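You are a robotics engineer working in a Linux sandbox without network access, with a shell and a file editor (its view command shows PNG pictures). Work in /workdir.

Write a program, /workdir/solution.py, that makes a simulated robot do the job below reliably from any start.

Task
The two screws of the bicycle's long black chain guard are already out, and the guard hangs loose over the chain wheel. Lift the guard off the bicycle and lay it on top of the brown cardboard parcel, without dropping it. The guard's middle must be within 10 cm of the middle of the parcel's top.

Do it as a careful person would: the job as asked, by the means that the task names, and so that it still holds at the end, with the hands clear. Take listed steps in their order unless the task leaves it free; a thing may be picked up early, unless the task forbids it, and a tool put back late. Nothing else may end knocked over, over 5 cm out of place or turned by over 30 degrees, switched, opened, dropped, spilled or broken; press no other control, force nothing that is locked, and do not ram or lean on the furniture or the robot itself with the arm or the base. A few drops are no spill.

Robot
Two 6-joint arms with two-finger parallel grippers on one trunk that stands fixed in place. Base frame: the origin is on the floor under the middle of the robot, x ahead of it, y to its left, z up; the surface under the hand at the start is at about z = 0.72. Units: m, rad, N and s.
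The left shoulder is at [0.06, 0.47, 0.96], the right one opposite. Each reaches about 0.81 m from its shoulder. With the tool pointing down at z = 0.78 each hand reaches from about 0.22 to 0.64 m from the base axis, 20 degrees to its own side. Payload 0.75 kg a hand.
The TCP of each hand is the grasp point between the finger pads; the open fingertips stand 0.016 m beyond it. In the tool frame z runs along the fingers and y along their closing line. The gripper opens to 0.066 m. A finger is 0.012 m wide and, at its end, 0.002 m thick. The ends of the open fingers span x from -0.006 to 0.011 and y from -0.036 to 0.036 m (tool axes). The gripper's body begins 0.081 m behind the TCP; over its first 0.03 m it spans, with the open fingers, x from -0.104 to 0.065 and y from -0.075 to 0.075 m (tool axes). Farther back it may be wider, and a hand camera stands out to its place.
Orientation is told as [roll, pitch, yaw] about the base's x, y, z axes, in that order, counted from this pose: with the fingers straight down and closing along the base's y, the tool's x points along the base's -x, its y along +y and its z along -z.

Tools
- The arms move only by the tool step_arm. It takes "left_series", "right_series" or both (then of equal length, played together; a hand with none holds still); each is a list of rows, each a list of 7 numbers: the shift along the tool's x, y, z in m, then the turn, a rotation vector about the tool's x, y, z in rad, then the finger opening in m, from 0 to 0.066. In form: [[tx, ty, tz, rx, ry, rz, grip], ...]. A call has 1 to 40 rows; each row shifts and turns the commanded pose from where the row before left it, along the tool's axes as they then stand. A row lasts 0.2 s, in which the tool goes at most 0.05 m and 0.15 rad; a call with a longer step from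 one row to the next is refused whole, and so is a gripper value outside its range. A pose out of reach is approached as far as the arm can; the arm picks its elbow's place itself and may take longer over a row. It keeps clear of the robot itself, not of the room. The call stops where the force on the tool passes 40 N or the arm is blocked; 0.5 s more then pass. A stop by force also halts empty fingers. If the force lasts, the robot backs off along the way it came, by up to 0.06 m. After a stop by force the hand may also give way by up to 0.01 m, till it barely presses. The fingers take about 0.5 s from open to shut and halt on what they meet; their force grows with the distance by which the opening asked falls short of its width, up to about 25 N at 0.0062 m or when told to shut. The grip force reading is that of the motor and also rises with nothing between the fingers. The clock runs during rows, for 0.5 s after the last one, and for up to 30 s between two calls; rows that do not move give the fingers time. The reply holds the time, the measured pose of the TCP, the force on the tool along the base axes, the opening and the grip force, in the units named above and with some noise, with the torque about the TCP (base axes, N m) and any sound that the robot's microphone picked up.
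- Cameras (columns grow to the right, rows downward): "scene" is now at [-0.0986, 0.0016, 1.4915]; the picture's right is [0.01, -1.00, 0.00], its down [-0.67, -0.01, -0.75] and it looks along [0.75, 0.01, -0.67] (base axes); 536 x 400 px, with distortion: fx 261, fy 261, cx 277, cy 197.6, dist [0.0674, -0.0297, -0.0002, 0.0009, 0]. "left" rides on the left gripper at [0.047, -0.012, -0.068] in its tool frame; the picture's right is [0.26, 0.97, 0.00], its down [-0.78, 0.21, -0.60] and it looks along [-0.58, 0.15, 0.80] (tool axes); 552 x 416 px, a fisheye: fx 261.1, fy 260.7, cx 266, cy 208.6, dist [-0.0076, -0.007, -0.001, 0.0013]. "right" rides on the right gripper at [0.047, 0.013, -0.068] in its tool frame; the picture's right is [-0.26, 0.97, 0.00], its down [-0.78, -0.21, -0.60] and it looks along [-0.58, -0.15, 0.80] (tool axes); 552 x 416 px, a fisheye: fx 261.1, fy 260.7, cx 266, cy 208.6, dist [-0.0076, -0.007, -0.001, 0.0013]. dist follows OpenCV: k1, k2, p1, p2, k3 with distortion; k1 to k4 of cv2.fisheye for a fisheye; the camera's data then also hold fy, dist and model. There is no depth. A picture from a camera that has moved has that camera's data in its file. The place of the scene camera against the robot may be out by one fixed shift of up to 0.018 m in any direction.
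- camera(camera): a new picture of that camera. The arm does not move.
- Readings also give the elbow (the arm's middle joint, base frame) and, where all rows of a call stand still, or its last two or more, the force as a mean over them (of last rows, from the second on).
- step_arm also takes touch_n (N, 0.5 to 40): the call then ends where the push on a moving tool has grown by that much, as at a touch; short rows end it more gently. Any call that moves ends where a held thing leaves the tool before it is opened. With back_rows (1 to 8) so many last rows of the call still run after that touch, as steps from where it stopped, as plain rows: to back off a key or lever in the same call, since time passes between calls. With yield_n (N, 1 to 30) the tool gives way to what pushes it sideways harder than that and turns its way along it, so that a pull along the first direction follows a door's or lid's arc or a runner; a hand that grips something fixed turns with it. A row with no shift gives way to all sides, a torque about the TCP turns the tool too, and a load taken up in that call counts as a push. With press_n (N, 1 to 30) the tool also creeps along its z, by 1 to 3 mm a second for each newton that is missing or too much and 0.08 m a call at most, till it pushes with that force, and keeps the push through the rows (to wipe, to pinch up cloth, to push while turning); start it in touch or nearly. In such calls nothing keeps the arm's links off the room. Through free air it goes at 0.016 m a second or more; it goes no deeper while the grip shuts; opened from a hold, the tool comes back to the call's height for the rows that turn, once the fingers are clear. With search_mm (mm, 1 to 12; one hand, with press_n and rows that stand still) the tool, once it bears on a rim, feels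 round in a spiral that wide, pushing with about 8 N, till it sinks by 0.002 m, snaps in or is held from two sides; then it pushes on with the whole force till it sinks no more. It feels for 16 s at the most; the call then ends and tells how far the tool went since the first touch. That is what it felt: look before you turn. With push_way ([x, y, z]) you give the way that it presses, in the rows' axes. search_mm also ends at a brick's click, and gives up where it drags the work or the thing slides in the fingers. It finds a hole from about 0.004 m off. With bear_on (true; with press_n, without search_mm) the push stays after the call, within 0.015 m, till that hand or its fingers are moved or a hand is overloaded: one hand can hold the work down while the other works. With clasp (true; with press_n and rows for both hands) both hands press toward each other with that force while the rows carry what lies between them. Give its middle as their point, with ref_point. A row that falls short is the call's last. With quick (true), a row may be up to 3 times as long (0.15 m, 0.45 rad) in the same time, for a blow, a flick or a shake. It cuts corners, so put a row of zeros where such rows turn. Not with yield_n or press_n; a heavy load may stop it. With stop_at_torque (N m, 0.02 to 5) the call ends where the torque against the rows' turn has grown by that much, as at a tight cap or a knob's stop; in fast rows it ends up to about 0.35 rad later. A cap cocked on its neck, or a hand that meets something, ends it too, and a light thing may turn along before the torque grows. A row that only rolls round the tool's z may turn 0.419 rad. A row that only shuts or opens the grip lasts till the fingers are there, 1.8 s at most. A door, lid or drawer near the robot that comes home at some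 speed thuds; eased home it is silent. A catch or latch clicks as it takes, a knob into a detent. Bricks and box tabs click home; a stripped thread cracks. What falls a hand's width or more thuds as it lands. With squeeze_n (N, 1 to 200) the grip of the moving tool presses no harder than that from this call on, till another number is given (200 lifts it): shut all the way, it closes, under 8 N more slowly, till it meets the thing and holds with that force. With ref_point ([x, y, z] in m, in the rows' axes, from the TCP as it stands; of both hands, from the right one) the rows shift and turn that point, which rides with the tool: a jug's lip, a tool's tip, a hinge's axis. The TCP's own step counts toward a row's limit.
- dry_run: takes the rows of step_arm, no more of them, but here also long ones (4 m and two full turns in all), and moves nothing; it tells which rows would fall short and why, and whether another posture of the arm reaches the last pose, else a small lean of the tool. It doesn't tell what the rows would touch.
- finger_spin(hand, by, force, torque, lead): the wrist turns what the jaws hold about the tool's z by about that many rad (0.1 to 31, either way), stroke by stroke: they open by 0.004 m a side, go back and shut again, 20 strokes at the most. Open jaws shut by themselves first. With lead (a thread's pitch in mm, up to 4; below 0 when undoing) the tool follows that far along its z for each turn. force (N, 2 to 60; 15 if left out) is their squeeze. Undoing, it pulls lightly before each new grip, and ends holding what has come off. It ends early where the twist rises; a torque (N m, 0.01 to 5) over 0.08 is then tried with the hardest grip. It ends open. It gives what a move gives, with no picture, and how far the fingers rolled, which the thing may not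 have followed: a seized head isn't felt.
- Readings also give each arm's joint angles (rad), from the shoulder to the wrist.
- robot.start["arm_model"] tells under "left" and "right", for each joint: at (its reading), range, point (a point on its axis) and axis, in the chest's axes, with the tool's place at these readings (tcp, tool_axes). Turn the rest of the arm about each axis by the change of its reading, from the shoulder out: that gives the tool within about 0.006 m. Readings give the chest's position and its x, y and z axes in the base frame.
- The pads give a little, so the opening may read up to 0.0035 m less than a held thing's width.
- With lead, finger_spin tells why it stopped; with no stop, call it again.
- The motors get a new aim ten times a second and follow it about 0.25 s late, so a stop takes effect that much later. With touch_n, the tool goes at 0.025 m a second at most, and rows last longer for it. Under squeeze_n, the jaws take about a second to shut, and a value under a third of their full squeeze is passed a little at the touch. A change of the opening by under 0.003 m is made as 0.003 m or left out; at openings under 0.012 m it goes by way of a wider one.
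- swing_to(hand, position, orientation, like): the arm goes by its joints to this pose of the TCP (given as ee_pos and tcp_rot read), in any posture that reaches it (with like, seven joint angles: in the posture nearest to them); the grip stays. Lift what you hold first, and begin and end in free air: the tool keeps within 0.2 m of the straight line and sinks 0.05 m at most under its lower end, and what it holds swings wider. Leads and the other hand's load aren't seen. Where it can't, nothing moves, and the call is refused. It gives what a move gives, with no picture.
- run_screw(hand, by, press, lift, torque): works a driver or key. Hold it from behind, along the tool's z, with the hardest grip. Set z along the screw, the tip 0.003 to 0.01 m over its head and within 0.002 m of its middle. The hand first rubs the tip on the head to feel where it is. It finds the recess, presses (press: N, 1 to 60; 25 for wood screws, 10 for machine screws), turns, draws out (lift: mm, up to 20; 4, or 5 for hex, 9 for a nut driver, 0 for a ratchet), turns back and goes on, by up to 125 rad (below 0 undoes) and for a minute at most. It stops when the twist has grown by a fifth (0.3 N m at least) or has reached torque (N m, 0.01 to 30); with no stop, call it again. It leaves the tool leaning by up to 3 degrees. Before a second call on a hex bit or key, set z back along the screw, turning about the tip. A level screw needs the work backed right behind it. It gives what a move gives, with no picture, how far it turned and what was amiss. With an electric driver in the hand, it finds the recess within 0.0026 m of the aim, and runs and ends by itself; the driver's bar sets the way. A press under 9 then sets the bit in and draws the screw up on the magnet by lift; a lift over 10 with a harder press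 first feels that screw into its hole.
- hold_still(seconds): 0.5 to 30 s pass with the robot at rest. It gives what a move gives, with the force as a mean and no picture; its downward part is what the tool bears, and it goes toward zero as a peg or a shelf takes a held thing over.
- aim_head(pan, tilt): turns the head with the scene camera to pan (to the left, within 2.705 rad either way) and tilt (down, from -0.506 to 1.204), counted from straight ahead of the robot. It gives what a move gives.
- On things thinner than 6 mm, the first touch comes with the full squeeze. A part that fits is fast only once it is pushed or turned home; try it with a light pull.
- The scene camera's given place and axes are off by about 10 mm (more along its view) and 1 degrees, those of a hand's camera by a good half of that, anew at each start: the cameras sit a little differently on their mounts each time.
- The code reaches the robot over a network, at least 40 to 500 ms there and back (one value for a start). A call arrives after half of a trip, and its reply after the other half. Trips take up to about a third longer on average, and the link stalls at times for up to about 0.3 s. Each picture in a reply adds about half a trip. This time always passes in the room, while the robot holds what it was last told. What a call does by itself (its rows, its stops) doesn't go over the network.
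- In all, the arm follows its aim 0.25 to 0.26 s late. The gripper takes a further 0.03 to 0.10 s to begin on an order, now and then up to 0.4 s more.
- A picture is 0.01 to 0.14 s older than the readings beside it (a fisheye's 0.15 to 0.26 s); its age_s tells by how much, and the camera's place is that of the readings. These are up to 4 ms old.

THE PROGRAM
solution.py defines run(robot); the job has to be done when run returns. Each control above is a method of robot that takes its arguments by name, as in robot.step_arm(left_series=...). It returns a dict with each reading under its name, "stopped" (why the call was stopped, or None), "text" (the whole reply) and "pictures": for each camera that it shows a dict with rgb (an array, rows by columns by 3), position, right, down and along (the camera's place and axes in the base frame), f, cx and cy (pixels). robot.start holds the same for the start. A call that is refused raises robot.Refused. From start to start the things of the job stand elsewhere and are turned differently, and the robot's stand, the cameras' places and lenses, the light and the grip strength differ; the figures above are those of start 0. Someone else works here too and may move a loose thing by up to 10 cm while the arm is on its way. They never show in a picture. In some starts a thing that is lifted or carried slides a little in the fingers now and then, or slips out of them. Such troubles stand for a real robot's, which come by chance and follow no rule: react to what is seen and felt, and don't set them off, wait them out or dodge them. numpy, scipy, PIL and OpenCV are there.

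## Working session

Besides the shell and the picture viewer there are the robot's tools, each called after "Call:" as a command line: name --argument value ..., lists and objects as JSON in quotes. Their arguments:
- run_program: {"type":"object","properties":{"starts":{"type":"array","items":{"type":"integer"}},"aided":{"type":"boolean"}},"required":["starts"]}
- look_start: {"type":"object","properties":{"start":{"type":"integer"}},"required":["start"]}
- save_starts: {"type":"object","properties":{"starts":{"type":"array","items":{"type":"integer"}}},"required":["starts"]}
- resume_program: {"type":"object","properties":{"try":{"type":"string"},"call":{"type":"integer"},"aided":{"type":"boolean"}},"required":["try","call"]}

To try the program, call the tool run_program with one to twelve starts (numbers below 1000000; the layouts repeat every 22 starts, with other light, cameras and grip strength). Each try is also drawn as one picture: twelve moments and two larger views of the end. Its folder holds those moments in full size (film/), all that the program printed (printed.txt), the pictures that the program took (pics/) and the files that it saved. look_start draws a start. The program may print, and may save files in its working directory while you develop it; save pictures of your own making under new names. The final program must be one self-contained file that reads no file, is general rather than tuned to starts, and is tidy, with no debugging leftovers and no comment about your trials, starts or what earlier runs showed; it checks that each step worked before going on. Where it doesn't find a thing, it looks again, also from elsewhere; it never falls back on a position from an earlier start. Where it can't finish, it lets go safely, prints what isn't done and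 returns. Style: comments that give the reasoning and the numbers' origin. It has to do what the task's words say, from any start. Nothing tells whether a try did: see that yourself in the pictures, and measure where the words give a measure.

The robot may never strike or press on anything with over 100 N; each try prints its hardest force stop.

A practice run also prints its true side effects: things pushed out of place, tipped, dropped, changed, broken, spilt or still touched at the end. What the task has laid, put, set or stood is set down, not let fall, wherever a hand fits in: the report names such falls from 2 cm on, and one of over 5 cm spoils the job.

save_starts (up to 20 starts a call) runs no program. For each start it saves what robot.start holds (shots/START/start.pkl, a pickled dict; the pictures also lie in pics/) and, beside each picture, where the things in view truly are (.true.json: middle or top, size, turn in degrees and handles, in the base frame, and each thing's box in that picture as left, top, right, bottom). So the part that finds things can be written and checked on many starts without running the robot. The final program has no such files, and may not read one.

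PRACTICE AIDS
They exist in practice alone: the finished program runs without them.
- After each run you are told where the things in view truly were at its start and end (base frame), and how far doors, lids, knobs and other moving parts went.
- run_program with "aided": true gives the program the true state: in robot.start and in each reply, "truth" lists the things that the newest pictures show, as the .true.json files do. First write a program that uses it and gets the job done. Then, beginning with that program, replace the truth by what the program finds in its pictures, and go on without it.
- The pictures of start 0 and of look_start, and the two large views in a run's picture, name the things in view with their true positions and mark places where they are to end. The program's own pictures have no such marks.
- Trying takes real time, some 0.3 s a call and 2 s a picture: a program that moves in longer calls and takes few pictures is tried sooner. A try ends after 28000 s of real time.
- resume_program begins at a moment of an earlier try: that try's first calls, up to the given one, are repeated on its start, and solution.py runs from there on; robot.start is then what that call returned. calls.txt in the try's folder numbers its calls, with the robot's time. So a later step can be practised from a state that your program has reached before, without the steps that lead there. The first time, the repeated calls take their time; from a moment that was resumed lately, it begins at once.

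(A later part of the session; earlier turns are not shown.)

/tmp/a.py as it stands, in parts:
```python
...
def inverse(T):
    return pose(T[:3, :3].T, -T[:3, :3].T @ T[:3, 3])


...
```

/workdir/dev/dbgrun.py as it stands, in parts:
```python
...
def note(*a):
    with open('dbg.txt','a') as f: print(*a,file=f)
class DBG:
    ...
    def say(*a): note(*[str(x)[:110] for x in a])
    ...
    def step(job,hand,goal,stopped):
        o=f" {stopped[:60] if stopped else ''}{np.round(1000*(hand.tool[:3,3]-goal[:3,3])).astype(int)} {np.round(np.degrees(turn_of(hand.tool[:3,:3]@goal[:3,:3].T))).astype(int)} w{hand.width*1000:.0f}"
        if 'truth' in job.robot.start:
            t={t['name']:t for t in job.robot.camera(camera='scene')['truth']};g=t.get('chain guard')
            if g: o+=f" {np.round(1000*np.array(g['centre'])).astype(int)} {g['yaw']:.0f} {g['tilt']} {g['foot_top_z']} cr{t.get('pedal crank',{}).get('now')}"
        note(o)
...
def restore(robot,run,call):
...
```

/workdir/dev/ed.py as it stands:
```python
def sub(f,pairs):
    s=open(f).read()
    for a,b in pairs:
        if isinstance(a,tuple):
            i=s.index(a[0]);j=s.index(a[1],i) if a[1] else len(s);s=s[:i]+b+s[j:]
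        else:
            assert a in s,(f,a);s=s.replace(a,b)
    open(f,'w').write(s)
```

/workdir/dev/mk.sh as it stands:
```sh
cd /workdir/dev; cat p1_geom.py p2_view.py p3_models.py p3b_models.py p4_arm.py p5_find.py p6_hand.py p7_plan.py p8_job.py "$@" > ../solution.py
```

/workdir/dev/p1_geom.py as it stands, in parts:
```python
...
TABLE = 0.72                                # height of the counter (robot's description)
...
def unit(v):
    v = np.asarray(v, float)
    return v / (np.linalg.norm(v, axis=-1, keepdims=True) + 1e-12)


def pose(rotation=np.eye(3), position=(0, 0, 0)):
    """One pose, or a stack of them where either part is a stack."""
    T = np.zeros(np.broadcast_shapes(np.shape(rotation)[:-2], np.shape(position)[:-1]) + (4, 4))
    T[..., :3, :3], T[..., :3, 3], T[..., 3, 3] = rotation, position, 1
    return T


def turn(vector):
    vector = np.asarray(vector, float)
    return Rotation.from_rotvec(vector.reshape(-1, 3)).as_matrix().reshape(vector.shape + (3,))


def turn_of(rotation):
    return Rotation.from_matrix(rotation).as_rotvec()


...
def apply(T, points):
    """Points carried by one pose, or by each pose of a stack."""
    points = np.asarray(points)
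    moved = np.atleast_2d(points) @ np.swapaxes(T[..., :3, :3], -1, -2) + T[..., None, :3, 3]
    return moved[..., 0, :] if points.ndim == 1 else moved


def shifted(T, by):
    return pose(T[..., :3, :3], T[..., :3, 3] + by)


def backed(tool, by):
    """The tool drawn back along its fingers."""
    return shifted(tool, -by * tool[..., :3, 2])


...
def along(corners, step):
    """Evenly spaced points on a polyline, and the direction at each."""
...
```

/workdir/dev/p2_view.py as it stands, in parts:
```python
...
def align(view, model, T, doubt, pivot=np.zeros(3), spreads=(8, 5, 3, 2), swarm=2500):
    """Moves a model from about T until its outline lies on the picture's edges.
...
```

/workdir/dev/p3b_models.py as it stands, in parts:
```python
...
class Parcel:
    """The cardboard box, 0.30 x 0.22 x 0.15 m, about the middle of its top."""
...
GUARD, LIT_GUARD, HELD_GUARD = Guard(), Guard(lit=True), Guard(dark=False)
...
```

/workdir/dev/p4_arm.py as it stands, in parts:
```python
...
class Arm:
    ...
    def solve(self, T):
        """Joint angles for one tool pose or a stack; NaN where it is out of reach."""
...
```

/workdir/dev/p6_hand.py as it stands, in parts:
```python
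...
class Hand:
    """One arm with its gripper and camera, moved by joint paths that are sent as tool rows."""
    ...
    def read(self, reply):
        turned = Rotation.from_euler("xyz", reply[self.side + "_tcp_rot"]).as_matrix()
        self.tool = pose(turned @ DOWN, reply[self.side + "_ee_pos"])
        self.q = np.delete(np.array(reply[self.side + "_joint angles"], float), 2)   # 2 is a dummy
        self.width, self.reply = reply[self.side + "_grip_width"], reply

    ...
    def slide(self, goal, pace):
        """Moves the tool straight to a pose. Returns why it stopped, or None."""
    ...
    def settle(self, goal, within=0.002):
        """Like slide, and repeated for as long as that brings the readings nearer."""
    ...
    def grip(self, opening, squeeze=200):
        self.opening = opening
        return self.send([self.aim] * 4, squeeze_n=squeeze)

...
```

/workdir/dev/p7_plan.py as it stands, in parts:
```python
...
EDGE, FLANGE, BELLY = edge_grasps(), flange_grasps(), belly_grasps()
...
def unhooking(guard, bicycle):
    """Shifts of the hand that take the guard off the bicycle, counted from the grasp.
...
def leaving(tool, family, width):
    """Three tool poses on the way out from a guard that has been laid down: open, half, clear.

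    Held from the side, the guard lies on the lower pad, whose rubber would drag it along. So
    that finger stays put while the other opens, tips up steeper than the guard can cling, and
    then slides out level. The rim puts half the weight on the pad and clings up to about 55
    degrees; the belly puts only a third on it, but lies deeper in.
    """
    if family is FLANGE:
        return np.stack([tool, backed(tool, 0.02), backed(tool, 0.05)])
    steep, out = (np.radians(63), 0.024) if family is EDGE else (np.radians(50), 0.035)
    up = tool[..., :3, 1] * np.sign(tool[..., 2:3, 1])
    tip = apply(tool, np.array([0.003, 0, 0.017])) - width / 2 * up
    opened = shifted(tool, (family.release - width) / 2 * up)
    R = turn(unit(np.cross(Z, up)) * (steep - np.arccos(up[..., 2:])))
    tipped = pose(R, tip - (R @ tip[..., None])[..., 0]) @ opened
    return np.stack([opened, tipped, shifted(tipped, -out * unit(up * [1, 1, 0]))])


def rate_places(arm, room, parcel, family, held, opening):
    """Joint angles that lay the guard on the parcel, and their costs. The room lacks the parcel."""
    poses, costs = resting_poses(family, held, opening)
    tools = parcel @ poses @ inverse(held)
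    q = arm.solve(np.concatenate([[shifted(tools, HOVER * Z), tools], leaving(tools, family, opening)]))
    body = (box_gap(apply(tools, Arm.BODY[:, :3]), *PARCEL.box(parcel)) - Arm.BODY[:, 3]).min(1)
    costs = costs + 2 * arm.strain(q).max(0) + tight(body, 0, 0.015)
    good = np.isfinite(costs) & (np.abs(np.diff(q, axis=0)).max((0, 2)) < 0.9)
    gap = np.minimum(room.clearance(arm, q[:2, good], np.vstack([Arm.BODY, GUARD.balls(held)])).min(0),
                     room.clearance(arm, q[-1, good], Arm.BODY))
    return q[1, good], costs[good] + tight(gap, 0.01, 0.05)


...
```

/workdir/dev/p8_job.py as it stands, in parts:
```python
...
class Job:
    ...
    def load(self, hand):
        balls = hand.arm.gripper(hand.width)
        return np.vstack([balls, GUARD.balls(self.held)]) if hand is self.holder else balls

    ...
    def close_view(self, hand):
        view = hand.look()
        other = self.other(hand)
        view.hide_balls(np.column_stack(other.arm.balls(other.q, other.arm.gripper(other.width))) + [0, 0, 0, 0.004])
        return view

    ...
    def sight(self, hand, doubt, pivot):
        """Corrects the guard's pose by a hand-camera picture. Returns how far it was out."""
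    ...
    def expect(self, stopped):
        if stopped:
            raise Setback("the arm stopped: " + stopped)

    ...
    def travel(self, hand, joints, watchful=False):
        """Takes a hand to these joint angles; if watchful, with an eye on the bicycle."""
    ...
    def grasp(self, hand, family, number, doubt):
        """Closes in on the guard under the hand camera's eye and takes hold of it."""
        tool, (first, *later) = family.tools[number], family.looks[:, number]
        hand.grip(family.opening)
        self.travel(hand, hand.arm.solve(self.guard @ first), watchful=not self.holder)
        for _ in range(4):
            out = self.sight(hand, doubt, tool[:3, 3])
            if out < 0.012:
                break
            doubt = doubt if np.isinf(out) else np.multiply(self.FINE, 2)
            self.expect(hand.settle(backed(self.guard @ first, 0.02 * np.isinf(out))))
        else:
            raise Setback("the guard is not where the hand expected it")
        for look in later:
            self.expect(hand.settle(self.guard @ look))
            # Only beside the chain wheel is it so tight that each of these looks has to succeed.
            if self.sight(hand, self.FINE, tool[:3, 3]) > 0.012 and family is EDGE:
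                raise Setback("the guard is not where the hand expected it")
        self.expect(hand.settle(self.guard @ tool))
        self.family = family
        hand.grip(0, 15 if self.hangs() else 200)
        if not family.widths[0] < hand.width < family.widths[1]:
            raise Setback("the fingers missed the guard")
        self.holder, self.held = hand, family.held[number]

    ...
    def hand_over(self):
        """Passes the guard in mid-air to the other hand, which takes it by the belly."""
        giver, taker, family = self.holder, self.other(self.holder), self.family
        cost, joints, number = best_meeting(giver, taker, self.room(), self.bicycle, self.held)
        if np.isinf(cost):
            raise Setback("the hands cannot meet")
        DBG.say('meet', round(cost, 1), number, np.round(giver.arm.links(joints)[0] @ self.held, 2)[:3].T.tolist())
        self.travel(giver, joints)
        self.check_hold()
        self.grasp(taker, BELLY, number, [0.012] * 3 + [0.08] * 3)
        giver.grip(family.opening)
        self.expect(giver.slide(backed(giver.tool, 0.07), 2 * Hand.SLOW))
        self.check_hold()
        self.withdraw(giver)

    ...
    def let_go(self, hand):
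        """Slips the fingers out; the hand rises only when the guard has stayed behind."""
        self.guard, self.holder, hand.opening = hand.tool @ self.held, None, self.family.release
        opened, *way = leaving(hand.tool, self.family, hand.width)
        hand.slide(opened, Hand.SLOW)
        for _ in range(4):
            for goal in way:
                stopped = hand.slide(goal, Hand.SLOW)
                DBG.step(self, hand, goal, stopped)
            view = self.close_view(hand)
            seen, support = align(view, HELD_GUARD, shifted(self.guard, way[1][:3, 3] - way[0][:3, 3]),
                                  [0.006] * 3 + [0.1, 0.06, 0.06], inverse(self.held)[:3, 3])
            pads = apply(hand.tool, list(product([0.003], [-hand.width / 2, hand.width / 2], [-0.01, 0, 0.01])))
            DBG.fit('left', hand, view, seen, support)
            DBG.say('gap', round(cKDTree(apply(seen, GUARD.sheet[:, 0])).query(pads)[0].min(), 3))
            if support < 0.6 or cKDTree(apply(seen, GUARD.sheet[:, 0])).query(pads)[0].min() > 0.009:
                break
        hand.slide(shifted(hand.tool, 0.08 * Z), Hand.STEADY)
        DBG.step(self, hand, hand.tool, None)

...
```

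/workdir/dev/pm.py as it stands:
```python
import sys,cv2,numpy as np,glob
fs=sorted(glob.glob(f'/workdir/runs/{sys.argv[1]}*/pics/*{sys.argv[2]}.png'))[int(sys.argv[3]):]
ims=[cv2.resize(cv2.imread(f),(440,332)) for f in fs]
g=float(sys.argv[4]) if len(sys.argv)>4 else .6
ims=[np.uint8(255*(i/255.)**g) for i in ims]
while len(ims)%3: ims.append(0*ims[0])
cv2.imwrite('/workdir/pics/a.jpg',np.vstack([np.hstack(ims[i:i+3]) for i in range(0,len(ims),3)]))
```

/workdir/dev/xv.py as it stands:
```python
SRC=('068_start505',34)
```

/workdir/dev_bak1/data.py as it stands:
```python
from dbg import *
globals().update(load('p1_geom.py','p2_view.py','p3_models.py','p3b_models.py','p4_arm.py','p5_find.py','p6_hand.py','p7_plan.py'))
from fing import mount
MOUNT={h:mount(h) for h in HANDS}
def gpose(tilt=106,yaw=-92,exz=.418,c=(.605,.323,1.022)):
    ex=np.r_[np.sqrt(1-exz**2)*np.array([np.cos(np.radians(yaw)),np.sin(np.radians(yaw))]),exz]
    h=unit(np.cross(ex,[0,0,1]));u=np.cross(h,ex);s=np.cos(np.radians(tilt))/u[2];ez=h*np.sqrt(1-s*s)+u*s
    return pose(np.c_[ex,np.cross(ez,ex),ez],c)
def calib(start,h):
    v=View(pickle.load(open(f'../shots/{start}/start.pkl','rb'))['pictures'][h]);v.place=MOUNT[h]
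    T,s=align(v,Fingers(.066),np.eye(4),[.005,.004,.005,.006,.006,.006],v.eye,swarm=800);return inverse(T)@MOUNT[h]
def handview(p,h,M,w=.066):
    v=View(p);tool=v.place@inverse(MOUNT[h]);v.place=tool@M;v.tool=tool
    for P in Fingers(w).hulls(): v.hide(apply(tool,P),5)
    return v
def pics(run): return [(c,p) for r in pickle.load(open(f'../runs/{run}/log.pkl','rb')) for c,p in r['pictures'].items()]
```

```bash
cd /workdir/dev; cat > seq.py <<'E'
from data import *
import sys
r,s,a,b=sys.argv[1:5];L=pickle.load(open(f'../runs/{int(r):03d}_start{s}/log.pkl','rb'));N0=L[int(a)][4]
for i in range(int(a),int(b)+1):
    l=L[i]
    if l[0]=='parcel': continue
    D=inverse(N0)@l[4];print(i,l[0],np.round(1000*(apply(D,[.025,0,.015])-[.025,0,.015])),np.round(np.degrees(turn_of(D[:3,:3]))),'eye',np.round(1000*apply(inverse(l[4]),l[2][:3,3])))
E
python3 seq.py 68 503 7 11; python3 seq.py 68 503 14 19; for s in 501 504 509 519; do grep -A5 meet ../runs/068_start$s/dbg.txt | cut -c1-50 | tr '\n' '|'; echo; done; python3 seq.py 68 501 7 10;python3 seq.py 68 509 7 10
```

```text
7 hold [-0. -0. -0.] [ 0.  0. -0.] eye [-21. 123.  15.]
8 see [ -2.  -0. -18.] [12.  3.  1.] eye [ -69. -134.  168.]
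9 see [ 1. 21.  3.] [-18.   2.   0.] eye [ -57. -214.   10.]
10 see [ -2. -21. -16.] [16.  3. -4.] eye [-59. -30. 204.]
11 see [ -0. -18. -16.] [15.  0. -3.] eye [ -61. -165.  132.]
14 hold [0. 0. 0.] [-0. -0.  0.] eye [-17. 124.  17.]
15 see [ -7. -31. -20.] [ 4.  2. -1.] eye [ -18. -133.  156.]
16 see [  0. -13. -41.] [15.  2.  0.] eye [ -40. -162.  183.]
17 see [  2. -15. -40.] [13.  2.  0.] eye [ -27. -175.  124.]
18 see [  2. -19. -41.] [13.  2. -0.] eye [ -31. -121.   54.]
19 hold [  8. -18. -46.] [12.  3. -0.] eye [-29. -74.  28.]
meet 2.3 4 [[-0.13, -0.23, 0.96], [-0.21, 0.96, 0.|[7] hold 0.85 47,58,1 z16,-99,-4|[8] see 0.89 20,-100,115|[9] see 0.88 33,-49,43|[10] hold 0.57 28,-4,15 z-4,100,-3|cost 1.9|
meet 2.3 3 [[0.67, -0.26, 0.7], [0.28, 0.96, 0.08]|[7] hold 0.83 46,62,1 z44,-90,3|[8] see 0.90 35,-120,95|[9] see 0.78 49,-95,116|[10] see 0.90 38,-51,44|[11] hold 0.51 31,-5,14 z-28,96,1|
meet 2.5 3 [[0.67, -0.26, 0.7], [0.28, 0.96, 0.08]|[7] hold 0.71 43,60,2 z22,-97,-9|[8] see 0.88 50,-86,121|[9] see 0.94 43,-52,43|[10] hold 0.70 31,-2,15 z-21,98,-2|cost 1.5|
meet 2.6 3 [[0.67, -0.26, 0.7], [0.28, 0.96, 0.08]|[7] hold 0.73 46,60,2 z23,-97,-9|[8] see 0.86 39,-82,124|[9] see 0.86 46,-100,118|[10] see 0.92 41,-53,43|[11] hold 0.74 30,-5,14 z-29,96,2|
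7 hold [-0. -0.  0.] [ 0. -0.  0.] eye [ -9. 111.  13.]
8 see [-7.  1.  6.] [3. 1. 4.] eye [ -25. -165.  133.]
9 see [-6. -2.  4.] [ 4. -0.  4.] eye [  -8. -119.   57.]
10 hold [-6. -1.  4.] [5. 0. 2.] eye [-10. -74.  31.]
7 hold [ 0. -0.  0.] [ 0. -0. -0.] eye [-14. 115.  17.]
8 see [-4. -3. -5.] [ 6. -3.  2.] eye [  18. -154.  136.]
9 see [-6. -2. -8.] [ 6. -4.  2.] eye [  12. -121.   47.]
10 hold [-10.  -2. -13.] [ 7. -3.  1.] eye [  2. -72.  22.]
```

```bash
cd /workdir/dev; python3 - <<'E'
from ed import sub
sub('p7_plan.py',[(('    Held from the side, the guard lies on the lower pad','def rate_places'),'''    Held from the side, the guard lies on the lower pad, which would drag it along. So that finger
    stays put while the other opens; then it tips up steeply and sinks to the box, so that the
    guard's edge slides off it, and draws away. The rim clings harder than the belly does.
    """
    if family is FLANGE:
        return np.stack([tool, backed(tool, 0.02), backed(tool, 0.05)])
    steep, out = (np.radians(63), 0.026) if family is EDGE else (np.radians(50), 0.035)
    up = tool[..., :3, 1] * np.sign(tool[..., 2:3, 1])
    tip = apply(tool, np.array([0.003, 0, 0.017])) - width / 2 * up
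    opened = shifted(tool, (family.release - width) / 2 * up)
    R = turn(unit(np.cross(Z, up)) * (steep - np.arccos(up[..., 2:])))
    sunk = tip * [1, 1, 0] + (TABLE + Parcel.HEIGHT - 0.005) * Z
    tipped = pose(R, sunk - (R @ tip[..., None])[..., 0]) @ opened
    return np.stack([opened, tipped, shifted(tipped, 0.004 * Z - out * unit(up * [1, 1, 0]))])


''')])
sub('p8_job.py',[(('        opened, *way = leaving(','            pads = apply'),'''        opened, tipped, clear = leaving(hand.tool, self.family, hand.width)
        out = clear[:3, 3] - tipped[:3, 3]
        hand.slide(opened, Hand.SLOW)
        for lower in (0, 0.004, 0.008, 0.012):
            stopped = hand.slide(shifted(tipped, -lower * Z), Hand.SLOW)
            DBG.step(self, hand, tipped, stopped)
            stopped = hand.slide(shifted(hand.tool, out), Hand.SLOW)
            DBG.step(self, hand, clear, stopped)
            view = self.close_view(hand)
            seen, support = align(view, HELD_GUARD, shifted(self.guard, out),
                                  [0.008] * 3 + [0.12, 0.06, 0.06], inverse(self.held)[:3, 3])
'''),
('''        hand.grip(family.opening)
        self.travel(hand, hand.arm.solve(self.guard @ first), watchful=not self.holder)''','''        hand.grip(Hand.OPEN)        # so that the fingers hide least of the guard
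        self.travel(hand, hand.arm.solve(self.guard @ first), watchful=not self.holder)'''),
('''np.multiply(self.FINE, 2)''','''np.multiply(doubt, 0.5)'''),
('''        for look in later:
''','''        hand.opening = family.opening
        for look in later:
'''),
('''        self.expect(hand.settle(self.guard @ tool))
''','''        self.expect(hand.settle(self.guard @ tool))
        DBG.step(self, hand, self.guard @ tool, 'in ')
'''),
('''        self.grasp(taker, BELLY, number, [0.012] * 3 + [0.08] * 3)''','''        # Each hand is up to 6 degrees and 25 mm from where it is read.
        self.grasp(taker, BELLY, number, [0.02] * 3 + [0.11] * 3)'''),
('''        if not family.widths[0] < hand.width''','''        DBG.say('shut', hand.width)
        if not family.widths[0] < hand.width'''),
])
E
cat > x6.py <<'E'
def run(robot):
    j,(h,fam,n)=restore(robot,*SRC);g=j.guard@fam.tools[n]
    DBG.step(j,h,g,'in ');j.sight(h,j.FINE,fam.tools[n][:3,3]);h.grip(0,15);DBG.step(j,h,g,'shut ');j.sight(h,j.FINE,fam.tools[n][:3,3])
    note(h.reply['text'][:900])
    for k in (.3,.6,1):
        s=h.slide(shifted(g,k*unhooking(j.guard,j.bicycle)[0]),Hand.SLOW);DBG.step(j,h,g,s);h.look()
E
echo "SRC=('068_start500',21)" > xv.py; sh mk.sh dbgrun.py x6.py xv.py
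```

```text
(no output)
```

Call:
resume_program --try "runs/068_start500" --call 21 --aided true

```text
start 500: the program ran to its end; ended at 48 s after 19 calls; force stops 0; side effects: none; picture: runs/070_start500/film.png
truly, at the start (base frame, m): chain guard middle [0.555, 0.273, 1.022], turned -92.0 degrees; parcel middle [0.385, 0.05, 0.795], turned -116.0 degrees; rear guard bracket middle [0.549, 0.387, 1.11], turned to 0.0 degrees (shut 0.0, open 0.0); front wheel middle [0.572, -0.471, 1.063], turned to -0.6 degrees (shut 0.0, open 360.0); stand catch middle [0.53, 0.681, 1.092], turned to -0.0 degrees (shut 0.0, open 90.0); rear sprocket middle [0.565, 0.647, 1.112], turned to -2.3 degrees (shut 0.0, open 360.0); right pedal middle [0.462, 0.282, 0.942], turned to 0.0 degrees (shut 0.0, open 360.0); rear wheel middle [0.612, 0.647, 1.112], turned to 0.0 degrees (shut 0.0, open 360.0); rear brake stirrup middle [0.609, 0.292, 1.053], slid to -0.0 (shut 0.0, open 0.004); front brake stirrup middle [0.589, -0.298, 1.407], slid to -0.0 (shut 0.0, open 0.004); flat screwdriver middle [0.356, -0.524, 0.731], turned -30.0 degrees; bicycle middle [0.612, 0.374, 1.34], turned -90.0 degrees; bicycle stand middle [0.611, 0.63, 0.887], turned to -0.0 degrees (shut 0.0, open 72.0)
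truly, at the end (base frame, m): chain guard middle [0.555, 0.273, 1.022], turned -92.0 degrees; parcel middle [0.385, 0.05, 0.795], turned -116.0 degrees; rear brake stirrup middle [0.609, 0.292, 1.053], slid to -0.0 (shut 0.0, open 0.004); rear guard bracket middle [0.549, 0.387, 1.11], turned to -0.0 degrees (shut 0.0, open 0.0); pedal crank middle [0.599, 0.147, 1.058], turned to -1.9 degrees (shut 0.0, open 360.0); right pedal middle [0.462, 0.28, 0.94], turned to 0.0 degrees (shut 0.0, open 360.0); front wheel middle [0.572, -0.471, 1.062], turned to -0.6 degrees (shut 0.0, open 360.0); bicycle middle [0.612, 0.374, 1.34], turned -90.0 degrees; long brake rod middle [0.589, -0.035, 1.269], slid to -0.0 (shut -0.001, open 0.005); left pedal middle [0.761, 0.014, 1.176], turned to 0.0 degrees (shut 0.0, open 360.0); rear sprocket middle [0.565, 0.647, 1.112], turned to -4.6 degrees (shut 0.0, open 360.0); rear wheel middle [0.612, 0.647, 1.112], turned to -0.0 degrees (shut 0.0, open 360.0); front brake stirrup middle [0.588, -0.298, 1.406], slid to -0.0 (shut 0.0, open 0.004); flat screwdriver middle [0.356, -0.524, 0.731], turned -30.0 degrees; pliers handle middle [0.687, 0.386, 0.729], turned to -0.0 degrees (shut -13.0, open 22.0)
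truly, parts that move: rear guard bracket turns from 0 (shut) to 0 (open) degrees: 0 at the start, 0 to 0 on the way, -0 at the end; front wheel turns from 0 (shut) to 360 (open) degrees: -0.6 at the start, -0.6 to -0.6 on the way, -0.6 at the end; stand catch turns from 0 (shut) to 90 (open) degrees: -0 at the start, -0 to -0 on the way, -0 at the end; rear sprocket turns from 0 (shut) to 360 (open) degrees: -2.3 at the start, -4.6 to -2.3 on the way, -4.6 at the end; right pedal turns from 0 (shut) to 360 (open) degrees: 0 at the start, 0 to 0 on the way, 0 at the end; rear wheel turns from 0 (shut) to 360 (open) degrees: 0 at the start, 0 to 0 on the way, -0 at the end; rear brake stirrup slides from 0 (shut) to 4 (open) mm: -0 at the start, -0 to -0 on the way, -0 at the end; front brake stirrup slides from 0 (shut) to 4 (open) mm: -0 at the start, -0 to -0 on the way, -0 at the end
```

```bash
cd /workdir/runs/070_start500; cat dbg.txt | sed 's/  */ /g' | cut -c1-500; cd /workdir/dev; python3 pm.py 070 left -5
```

```text
 in [ 0 -1 -1] [0 0 0] w58 [ 555 273 1022] -92 106 [0.865, 1.178] cr-1.0
[0] see 0.80 42,45,4
#3 grip
 shut [ 3 -2 0] [0 0 0] w36 [ 555 273 1021] -92 107 [0.865, 1.178] cr-1.3
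[1] see 0.83 43,44,3
t: 37.3
left_ee_pos: [0.53, 0.2578, 1.0895]
left_tcp_rot: [0.738, -0.325, -1.546]
left_contact_force: [-2.9, 1.0, 1.8]
left_mean force: [-2.99, 1.53, 1.89]
left_ft_torque: [-0.1, 0.35, -0.02]
left_grip_width: 0.0357
left_finger_force: 13.2
left_joint angles: [0.466, 0.052, 0.0, 1.607, -0.173, 0.7, -0.866]
left_elbow: [0.127, 0.4361, 1.256]
right_ee_pos: [0.3001, -0.4711, 1.1581]
right_tcp_rot: [-0.002, 0.008, -0.004]
right_contact_force: [-0.1, -0.2, 0.3]
right_mean force: [-0.17, 0.03, -0.06]
right_ft_torque: [0.01, -0.05, -0.02]
right_grip_width: 0.066
right_finger_force: 0.1
right_joint angles: [-0.002, -0.335, 0.0, 1.585, -0.002, 1.902, 0.0]
right_elbow: [0.0168, -0.4698, 1.263]
chest position: [-0.0001, -0.0001, 0.9599]
chest axes: [[1.0, 0.0, 0.0001], [0.0, 1.0, 0.0], [-0.0001, 0.0, 1.0]]
head pan, tilt: [0.218, 0.846]
 ! t41 n4 row 4 : the held thing left the tool; e23 p[ 521 256 1097] q[0.48, 0.04, 1.59, -0.16, 0.75, -0.87] f[-5 2 1]
 stopped in row 4 (left hand): the held thing left the tool; [-7 -4 7] [0 1 0] w17 [ 556 273 1022] -92 106 [0.865, 1.178] cr-1.8
 [-10 -4 9] [1 2 0] w8 [ 556 273 1022] -92 106 [0.866, 1.179] cr-1.9
 [-3 -3 38] [ 0 -1 0] w0 [ 555 273 1022] -92 106 [0.865, 1.178] cr-1.9
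```

View /workdir/pics/a.jpg

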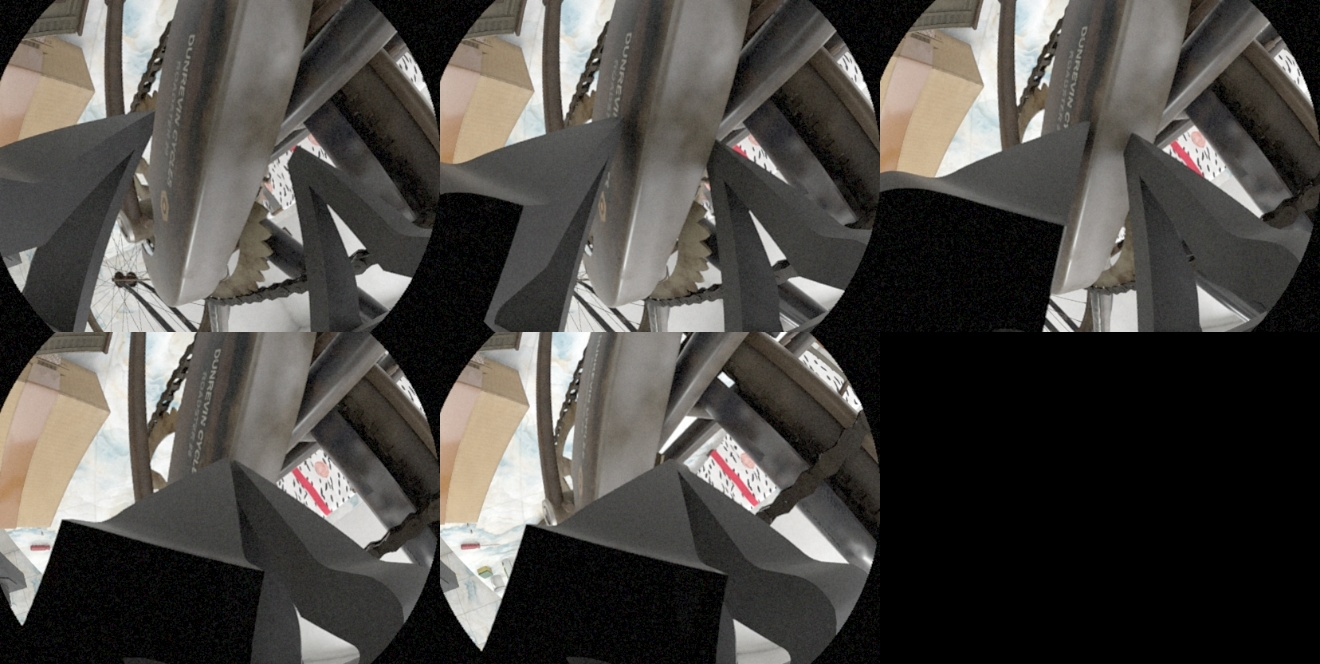

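```bash
cd /workdir/dev; wc -l p*.py dbgrun.py; cat p6_hand.py
```

```text
   83 p1_geom.py
  237 p2_view.py
  124 p3_models.py
  110 p3b_models.py
  205 p4_arm.py
  152 p5_find.py
  132 p6_hand.py
  180 p7_plan.py
  404 p8_job.py
   24 pl.py
    7 pm.py
   83 dbgrun.py
 1741 total


# ---------------------------------------------------------------- moving a hand

class Setback(Exception):
    """A step did not work out; the job looks again and goes on from what it then sees."""


class Hand:
    """One arm with its gripper and camera, moved by joint paths that are sent as tool rows."""

    # Friction lets each joint's command swing this far (rad) before the joint turns back;
    # measured in free air. At the shoulder that is 2 cm at the tool, so it is fed forward.
    PLAY = np.array([0.004, 0.036, 0.011, 0.003, 0.006, 0.003])
    FAST, STEADY, SLOW = 0.035, 0.02, 0.005     # m per row: empty, carrying, near things
    OPEN = 0.066

    def __init__(self, robot, side):
        self.robot, self.side, self.arm = robot, side, Arm(side)
        self.read(robot.start)
        self.aim, self.opening, self.home = self.tool, self.width, self.q
        self.bias, self.slack = np.zeros(6), np.zeros(6)
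        # The camera sits up to 12 mm off its stated place; the fingers in view show where.
        view = View(robot.start["pictures"][side])
        self.stated = view.place = inverse(self.tool) @ view.place
        fingers, support = align(view, Fingers(self.width), np.eye(4),
                                 [0.005, 0.004, 0.005, 0.006, 0.006, 0.006], view.eye, swarm=800)
        self.mount = inverse(fingers) @ self.stated if support > 0.5 else self.stated

    def read(self, reply):
        turned = Rotation.from_euler("xyz", reply[self.side + "_tcp_rot"]).as_matrix()
        self.tool = pose(turned @ DOWN, reply[self.side + "_ee_pos"])
        self.q = np.delete(np.array(reply[self.side + "_joint angles"], float), 2)   # 2 is a dummy
        self.width, self.reply = reply[self.side + "_grip_width"], reply

    @property
    def holds(self):
        """Whether the shut fingers have anything between them; the bare plate reads 2.7 mm."""
        return self.opening == 0 and self.width > 0.0012

    def send(self, aims, **options):
        """Commands these tool poses, a row each. Returns why the robot stopped, or None."""
        rows, at = [], self.aim
        for aim in aims:
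            step = inverse(at) @ aim
            spin, shift = turn_of(step[:3, :3]), step[:3, 3]
            parts = int(max(np.linalg.norm(shift) / 0.049, np.linalg.norm(spin) / 0.149)) + 1
            rows += [[*map(float, shift @ turn(spin * i / parts) / parts), *map(float, spin / parts),
                      float(self.opening)] for i in range(parts)]
            at = aim
        for first in range(0, len(rows), 40):
            self.read(self.robot.step_arm(**{self.side + "_series": rows[first:first + 40]}, **options))
            if self.reply["stopped"]:
                # A stop makes the measured pose the commanded one.
                self.aim, self.bias, self.slack = self.tool, np.zeros(6), np.zeros(6)
                return self.reply["stopped"]
        self.aim = at
        return None

    def follow(self, corners, pace):
        """Runs a joint path from here, easing in and out. Returns why it stopped, or None.

        `pace` is one for the whole path, or one for the leg up to each corner.
        """
        legs = [between(a, b, 0.01) for a, b in zip([self.q, *corners], corners)]
        path, paces = np.vstack(legs), np.repeat(np.broadcast_to(pace, len(legs)), [len(leg) for leg in legs])
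        tools = self.arm.links(path)[0]
        spins = Rotation.from_matrix(np.swapaxes(tools[:-1, :3, :3], 1, 2) @ tools[1:, :3, :3]).magnitude()
        # A turn counts as the sweep of the guard's ends, 0.25 m from the fingers.
        steps = np.maximum(np.linalg.norm(np.diff(tools[:, :3, 3], axis=0), axis=1), 0.25 * spins)
        run = np.r_[0, np.cumsum(steps / paces[1:] + 1e-9)]
        ticks = np.arange(int(run[-1]) + 2 + 2 * (steps.sum() > 0.04))
        speed = np.minimum(np.minimum(ticks + 1, ticks[::-1] + 1) / 3, 1)
        marks = np.cumsum(speed) * run[-1] / speed.sum()
        aims, last = [], self.q
        for q in np.column_stack([np.interp(marks, run, joint) for joint in path.T]):
            sense = np.clip((q - last) / 0.002, -1, 1)
            self.slack = np.clip(self.slack + sense * self.PLAY, -self.PLAY / 2, self.PLAY / 2)
            aims.append(self.arm.links(q + self.bias + self.slack)[0])
            last = q
        stopped = self.send(aims)
        if not stopped and np.linalg.norm(self.tool[:3, 3] - tools[-1, :3, 3]) > 0.06:
            return "it fell short"
        if not stopped:
            # What is left is sag under the load. The cap is worth 11 N with the arm stretched
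            # and 25 N with it folded (the shoulder yields about 0.01 rad per N m).
            self.bias = np.clip(self.bias + 0.8 * (last - self.q), -0.07, 0.07)
        return stopped

    def slide(self, goal, pace):
        """Moves the tool straight to a pose. Returns why it stopped, or None."""
        for attempt in range(4):
            start, step = self.tool, inverse(self.tool) @ goal
            shares = np.linspace(0, 1, int(np.linalg.norm(step[:3, 3]) / 0.02) + 2)[1:, None]
            way = self.arm.solve(nudged(start, shares * np.r_[step[:3, 3], turn_of(step[:3, :3])], np.zeros(3)))
            if np.isnan(way).any() or np.abs(np.diff([self.q, *way], axis=0)).max() > 1.0:
                return "out of reach"
            stopped = self.follow(way, self.SLOW / 2 if attempt else pace)
            if not self.dragged(stopped, start, attempt):
                break
        return stopped

    def dragged(self, stopped, start, attempt):
        """Whether a stop may be due to friction, which alone reads as up to 40 N in some postures.

        If so, a slower attempt gets farther; against an obstacle it does not.
        """
        gained = np.linalg.norm(self.tool[:3, 3] - start[:3, 3])
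        return bool(stopped) and "force" in stopped and (attempt == 0 or gained > 0.004)

    def settle(self, goal, within=0.002):
        """Like slide, and repeated for as long as that brings the readings nearer."""
        before = np.inf
        while True:
            stopped = self.slide(goal, self.SLOW)
            short = np.linalg.norm(self.tool[:3, 3] - goal[:3, 3])
            if stopped or not within < short < 0.75 * before:
                return stopped
            before = short

    def grip(self, opening, squeeze=200):
        self.opening = opening
        return self.send([self.aim] * 4, squeeze_n=squeeze)

    def look(self):
        """A hand-camera picture, placed by the calibrated mount, with the fingers masked."""
        self.read(self.robot.hold_still(seconds=0.5))       # the picture is up to 0.26 s old
        view = View(self.robot.camera(camera=self.side)["pictures"][self.side])
        view.place = self.tool @ self.mount
        for part in Fingers(self.width).hulls():
            view.hide(apply(self.tool, part), 5)
        return view
```

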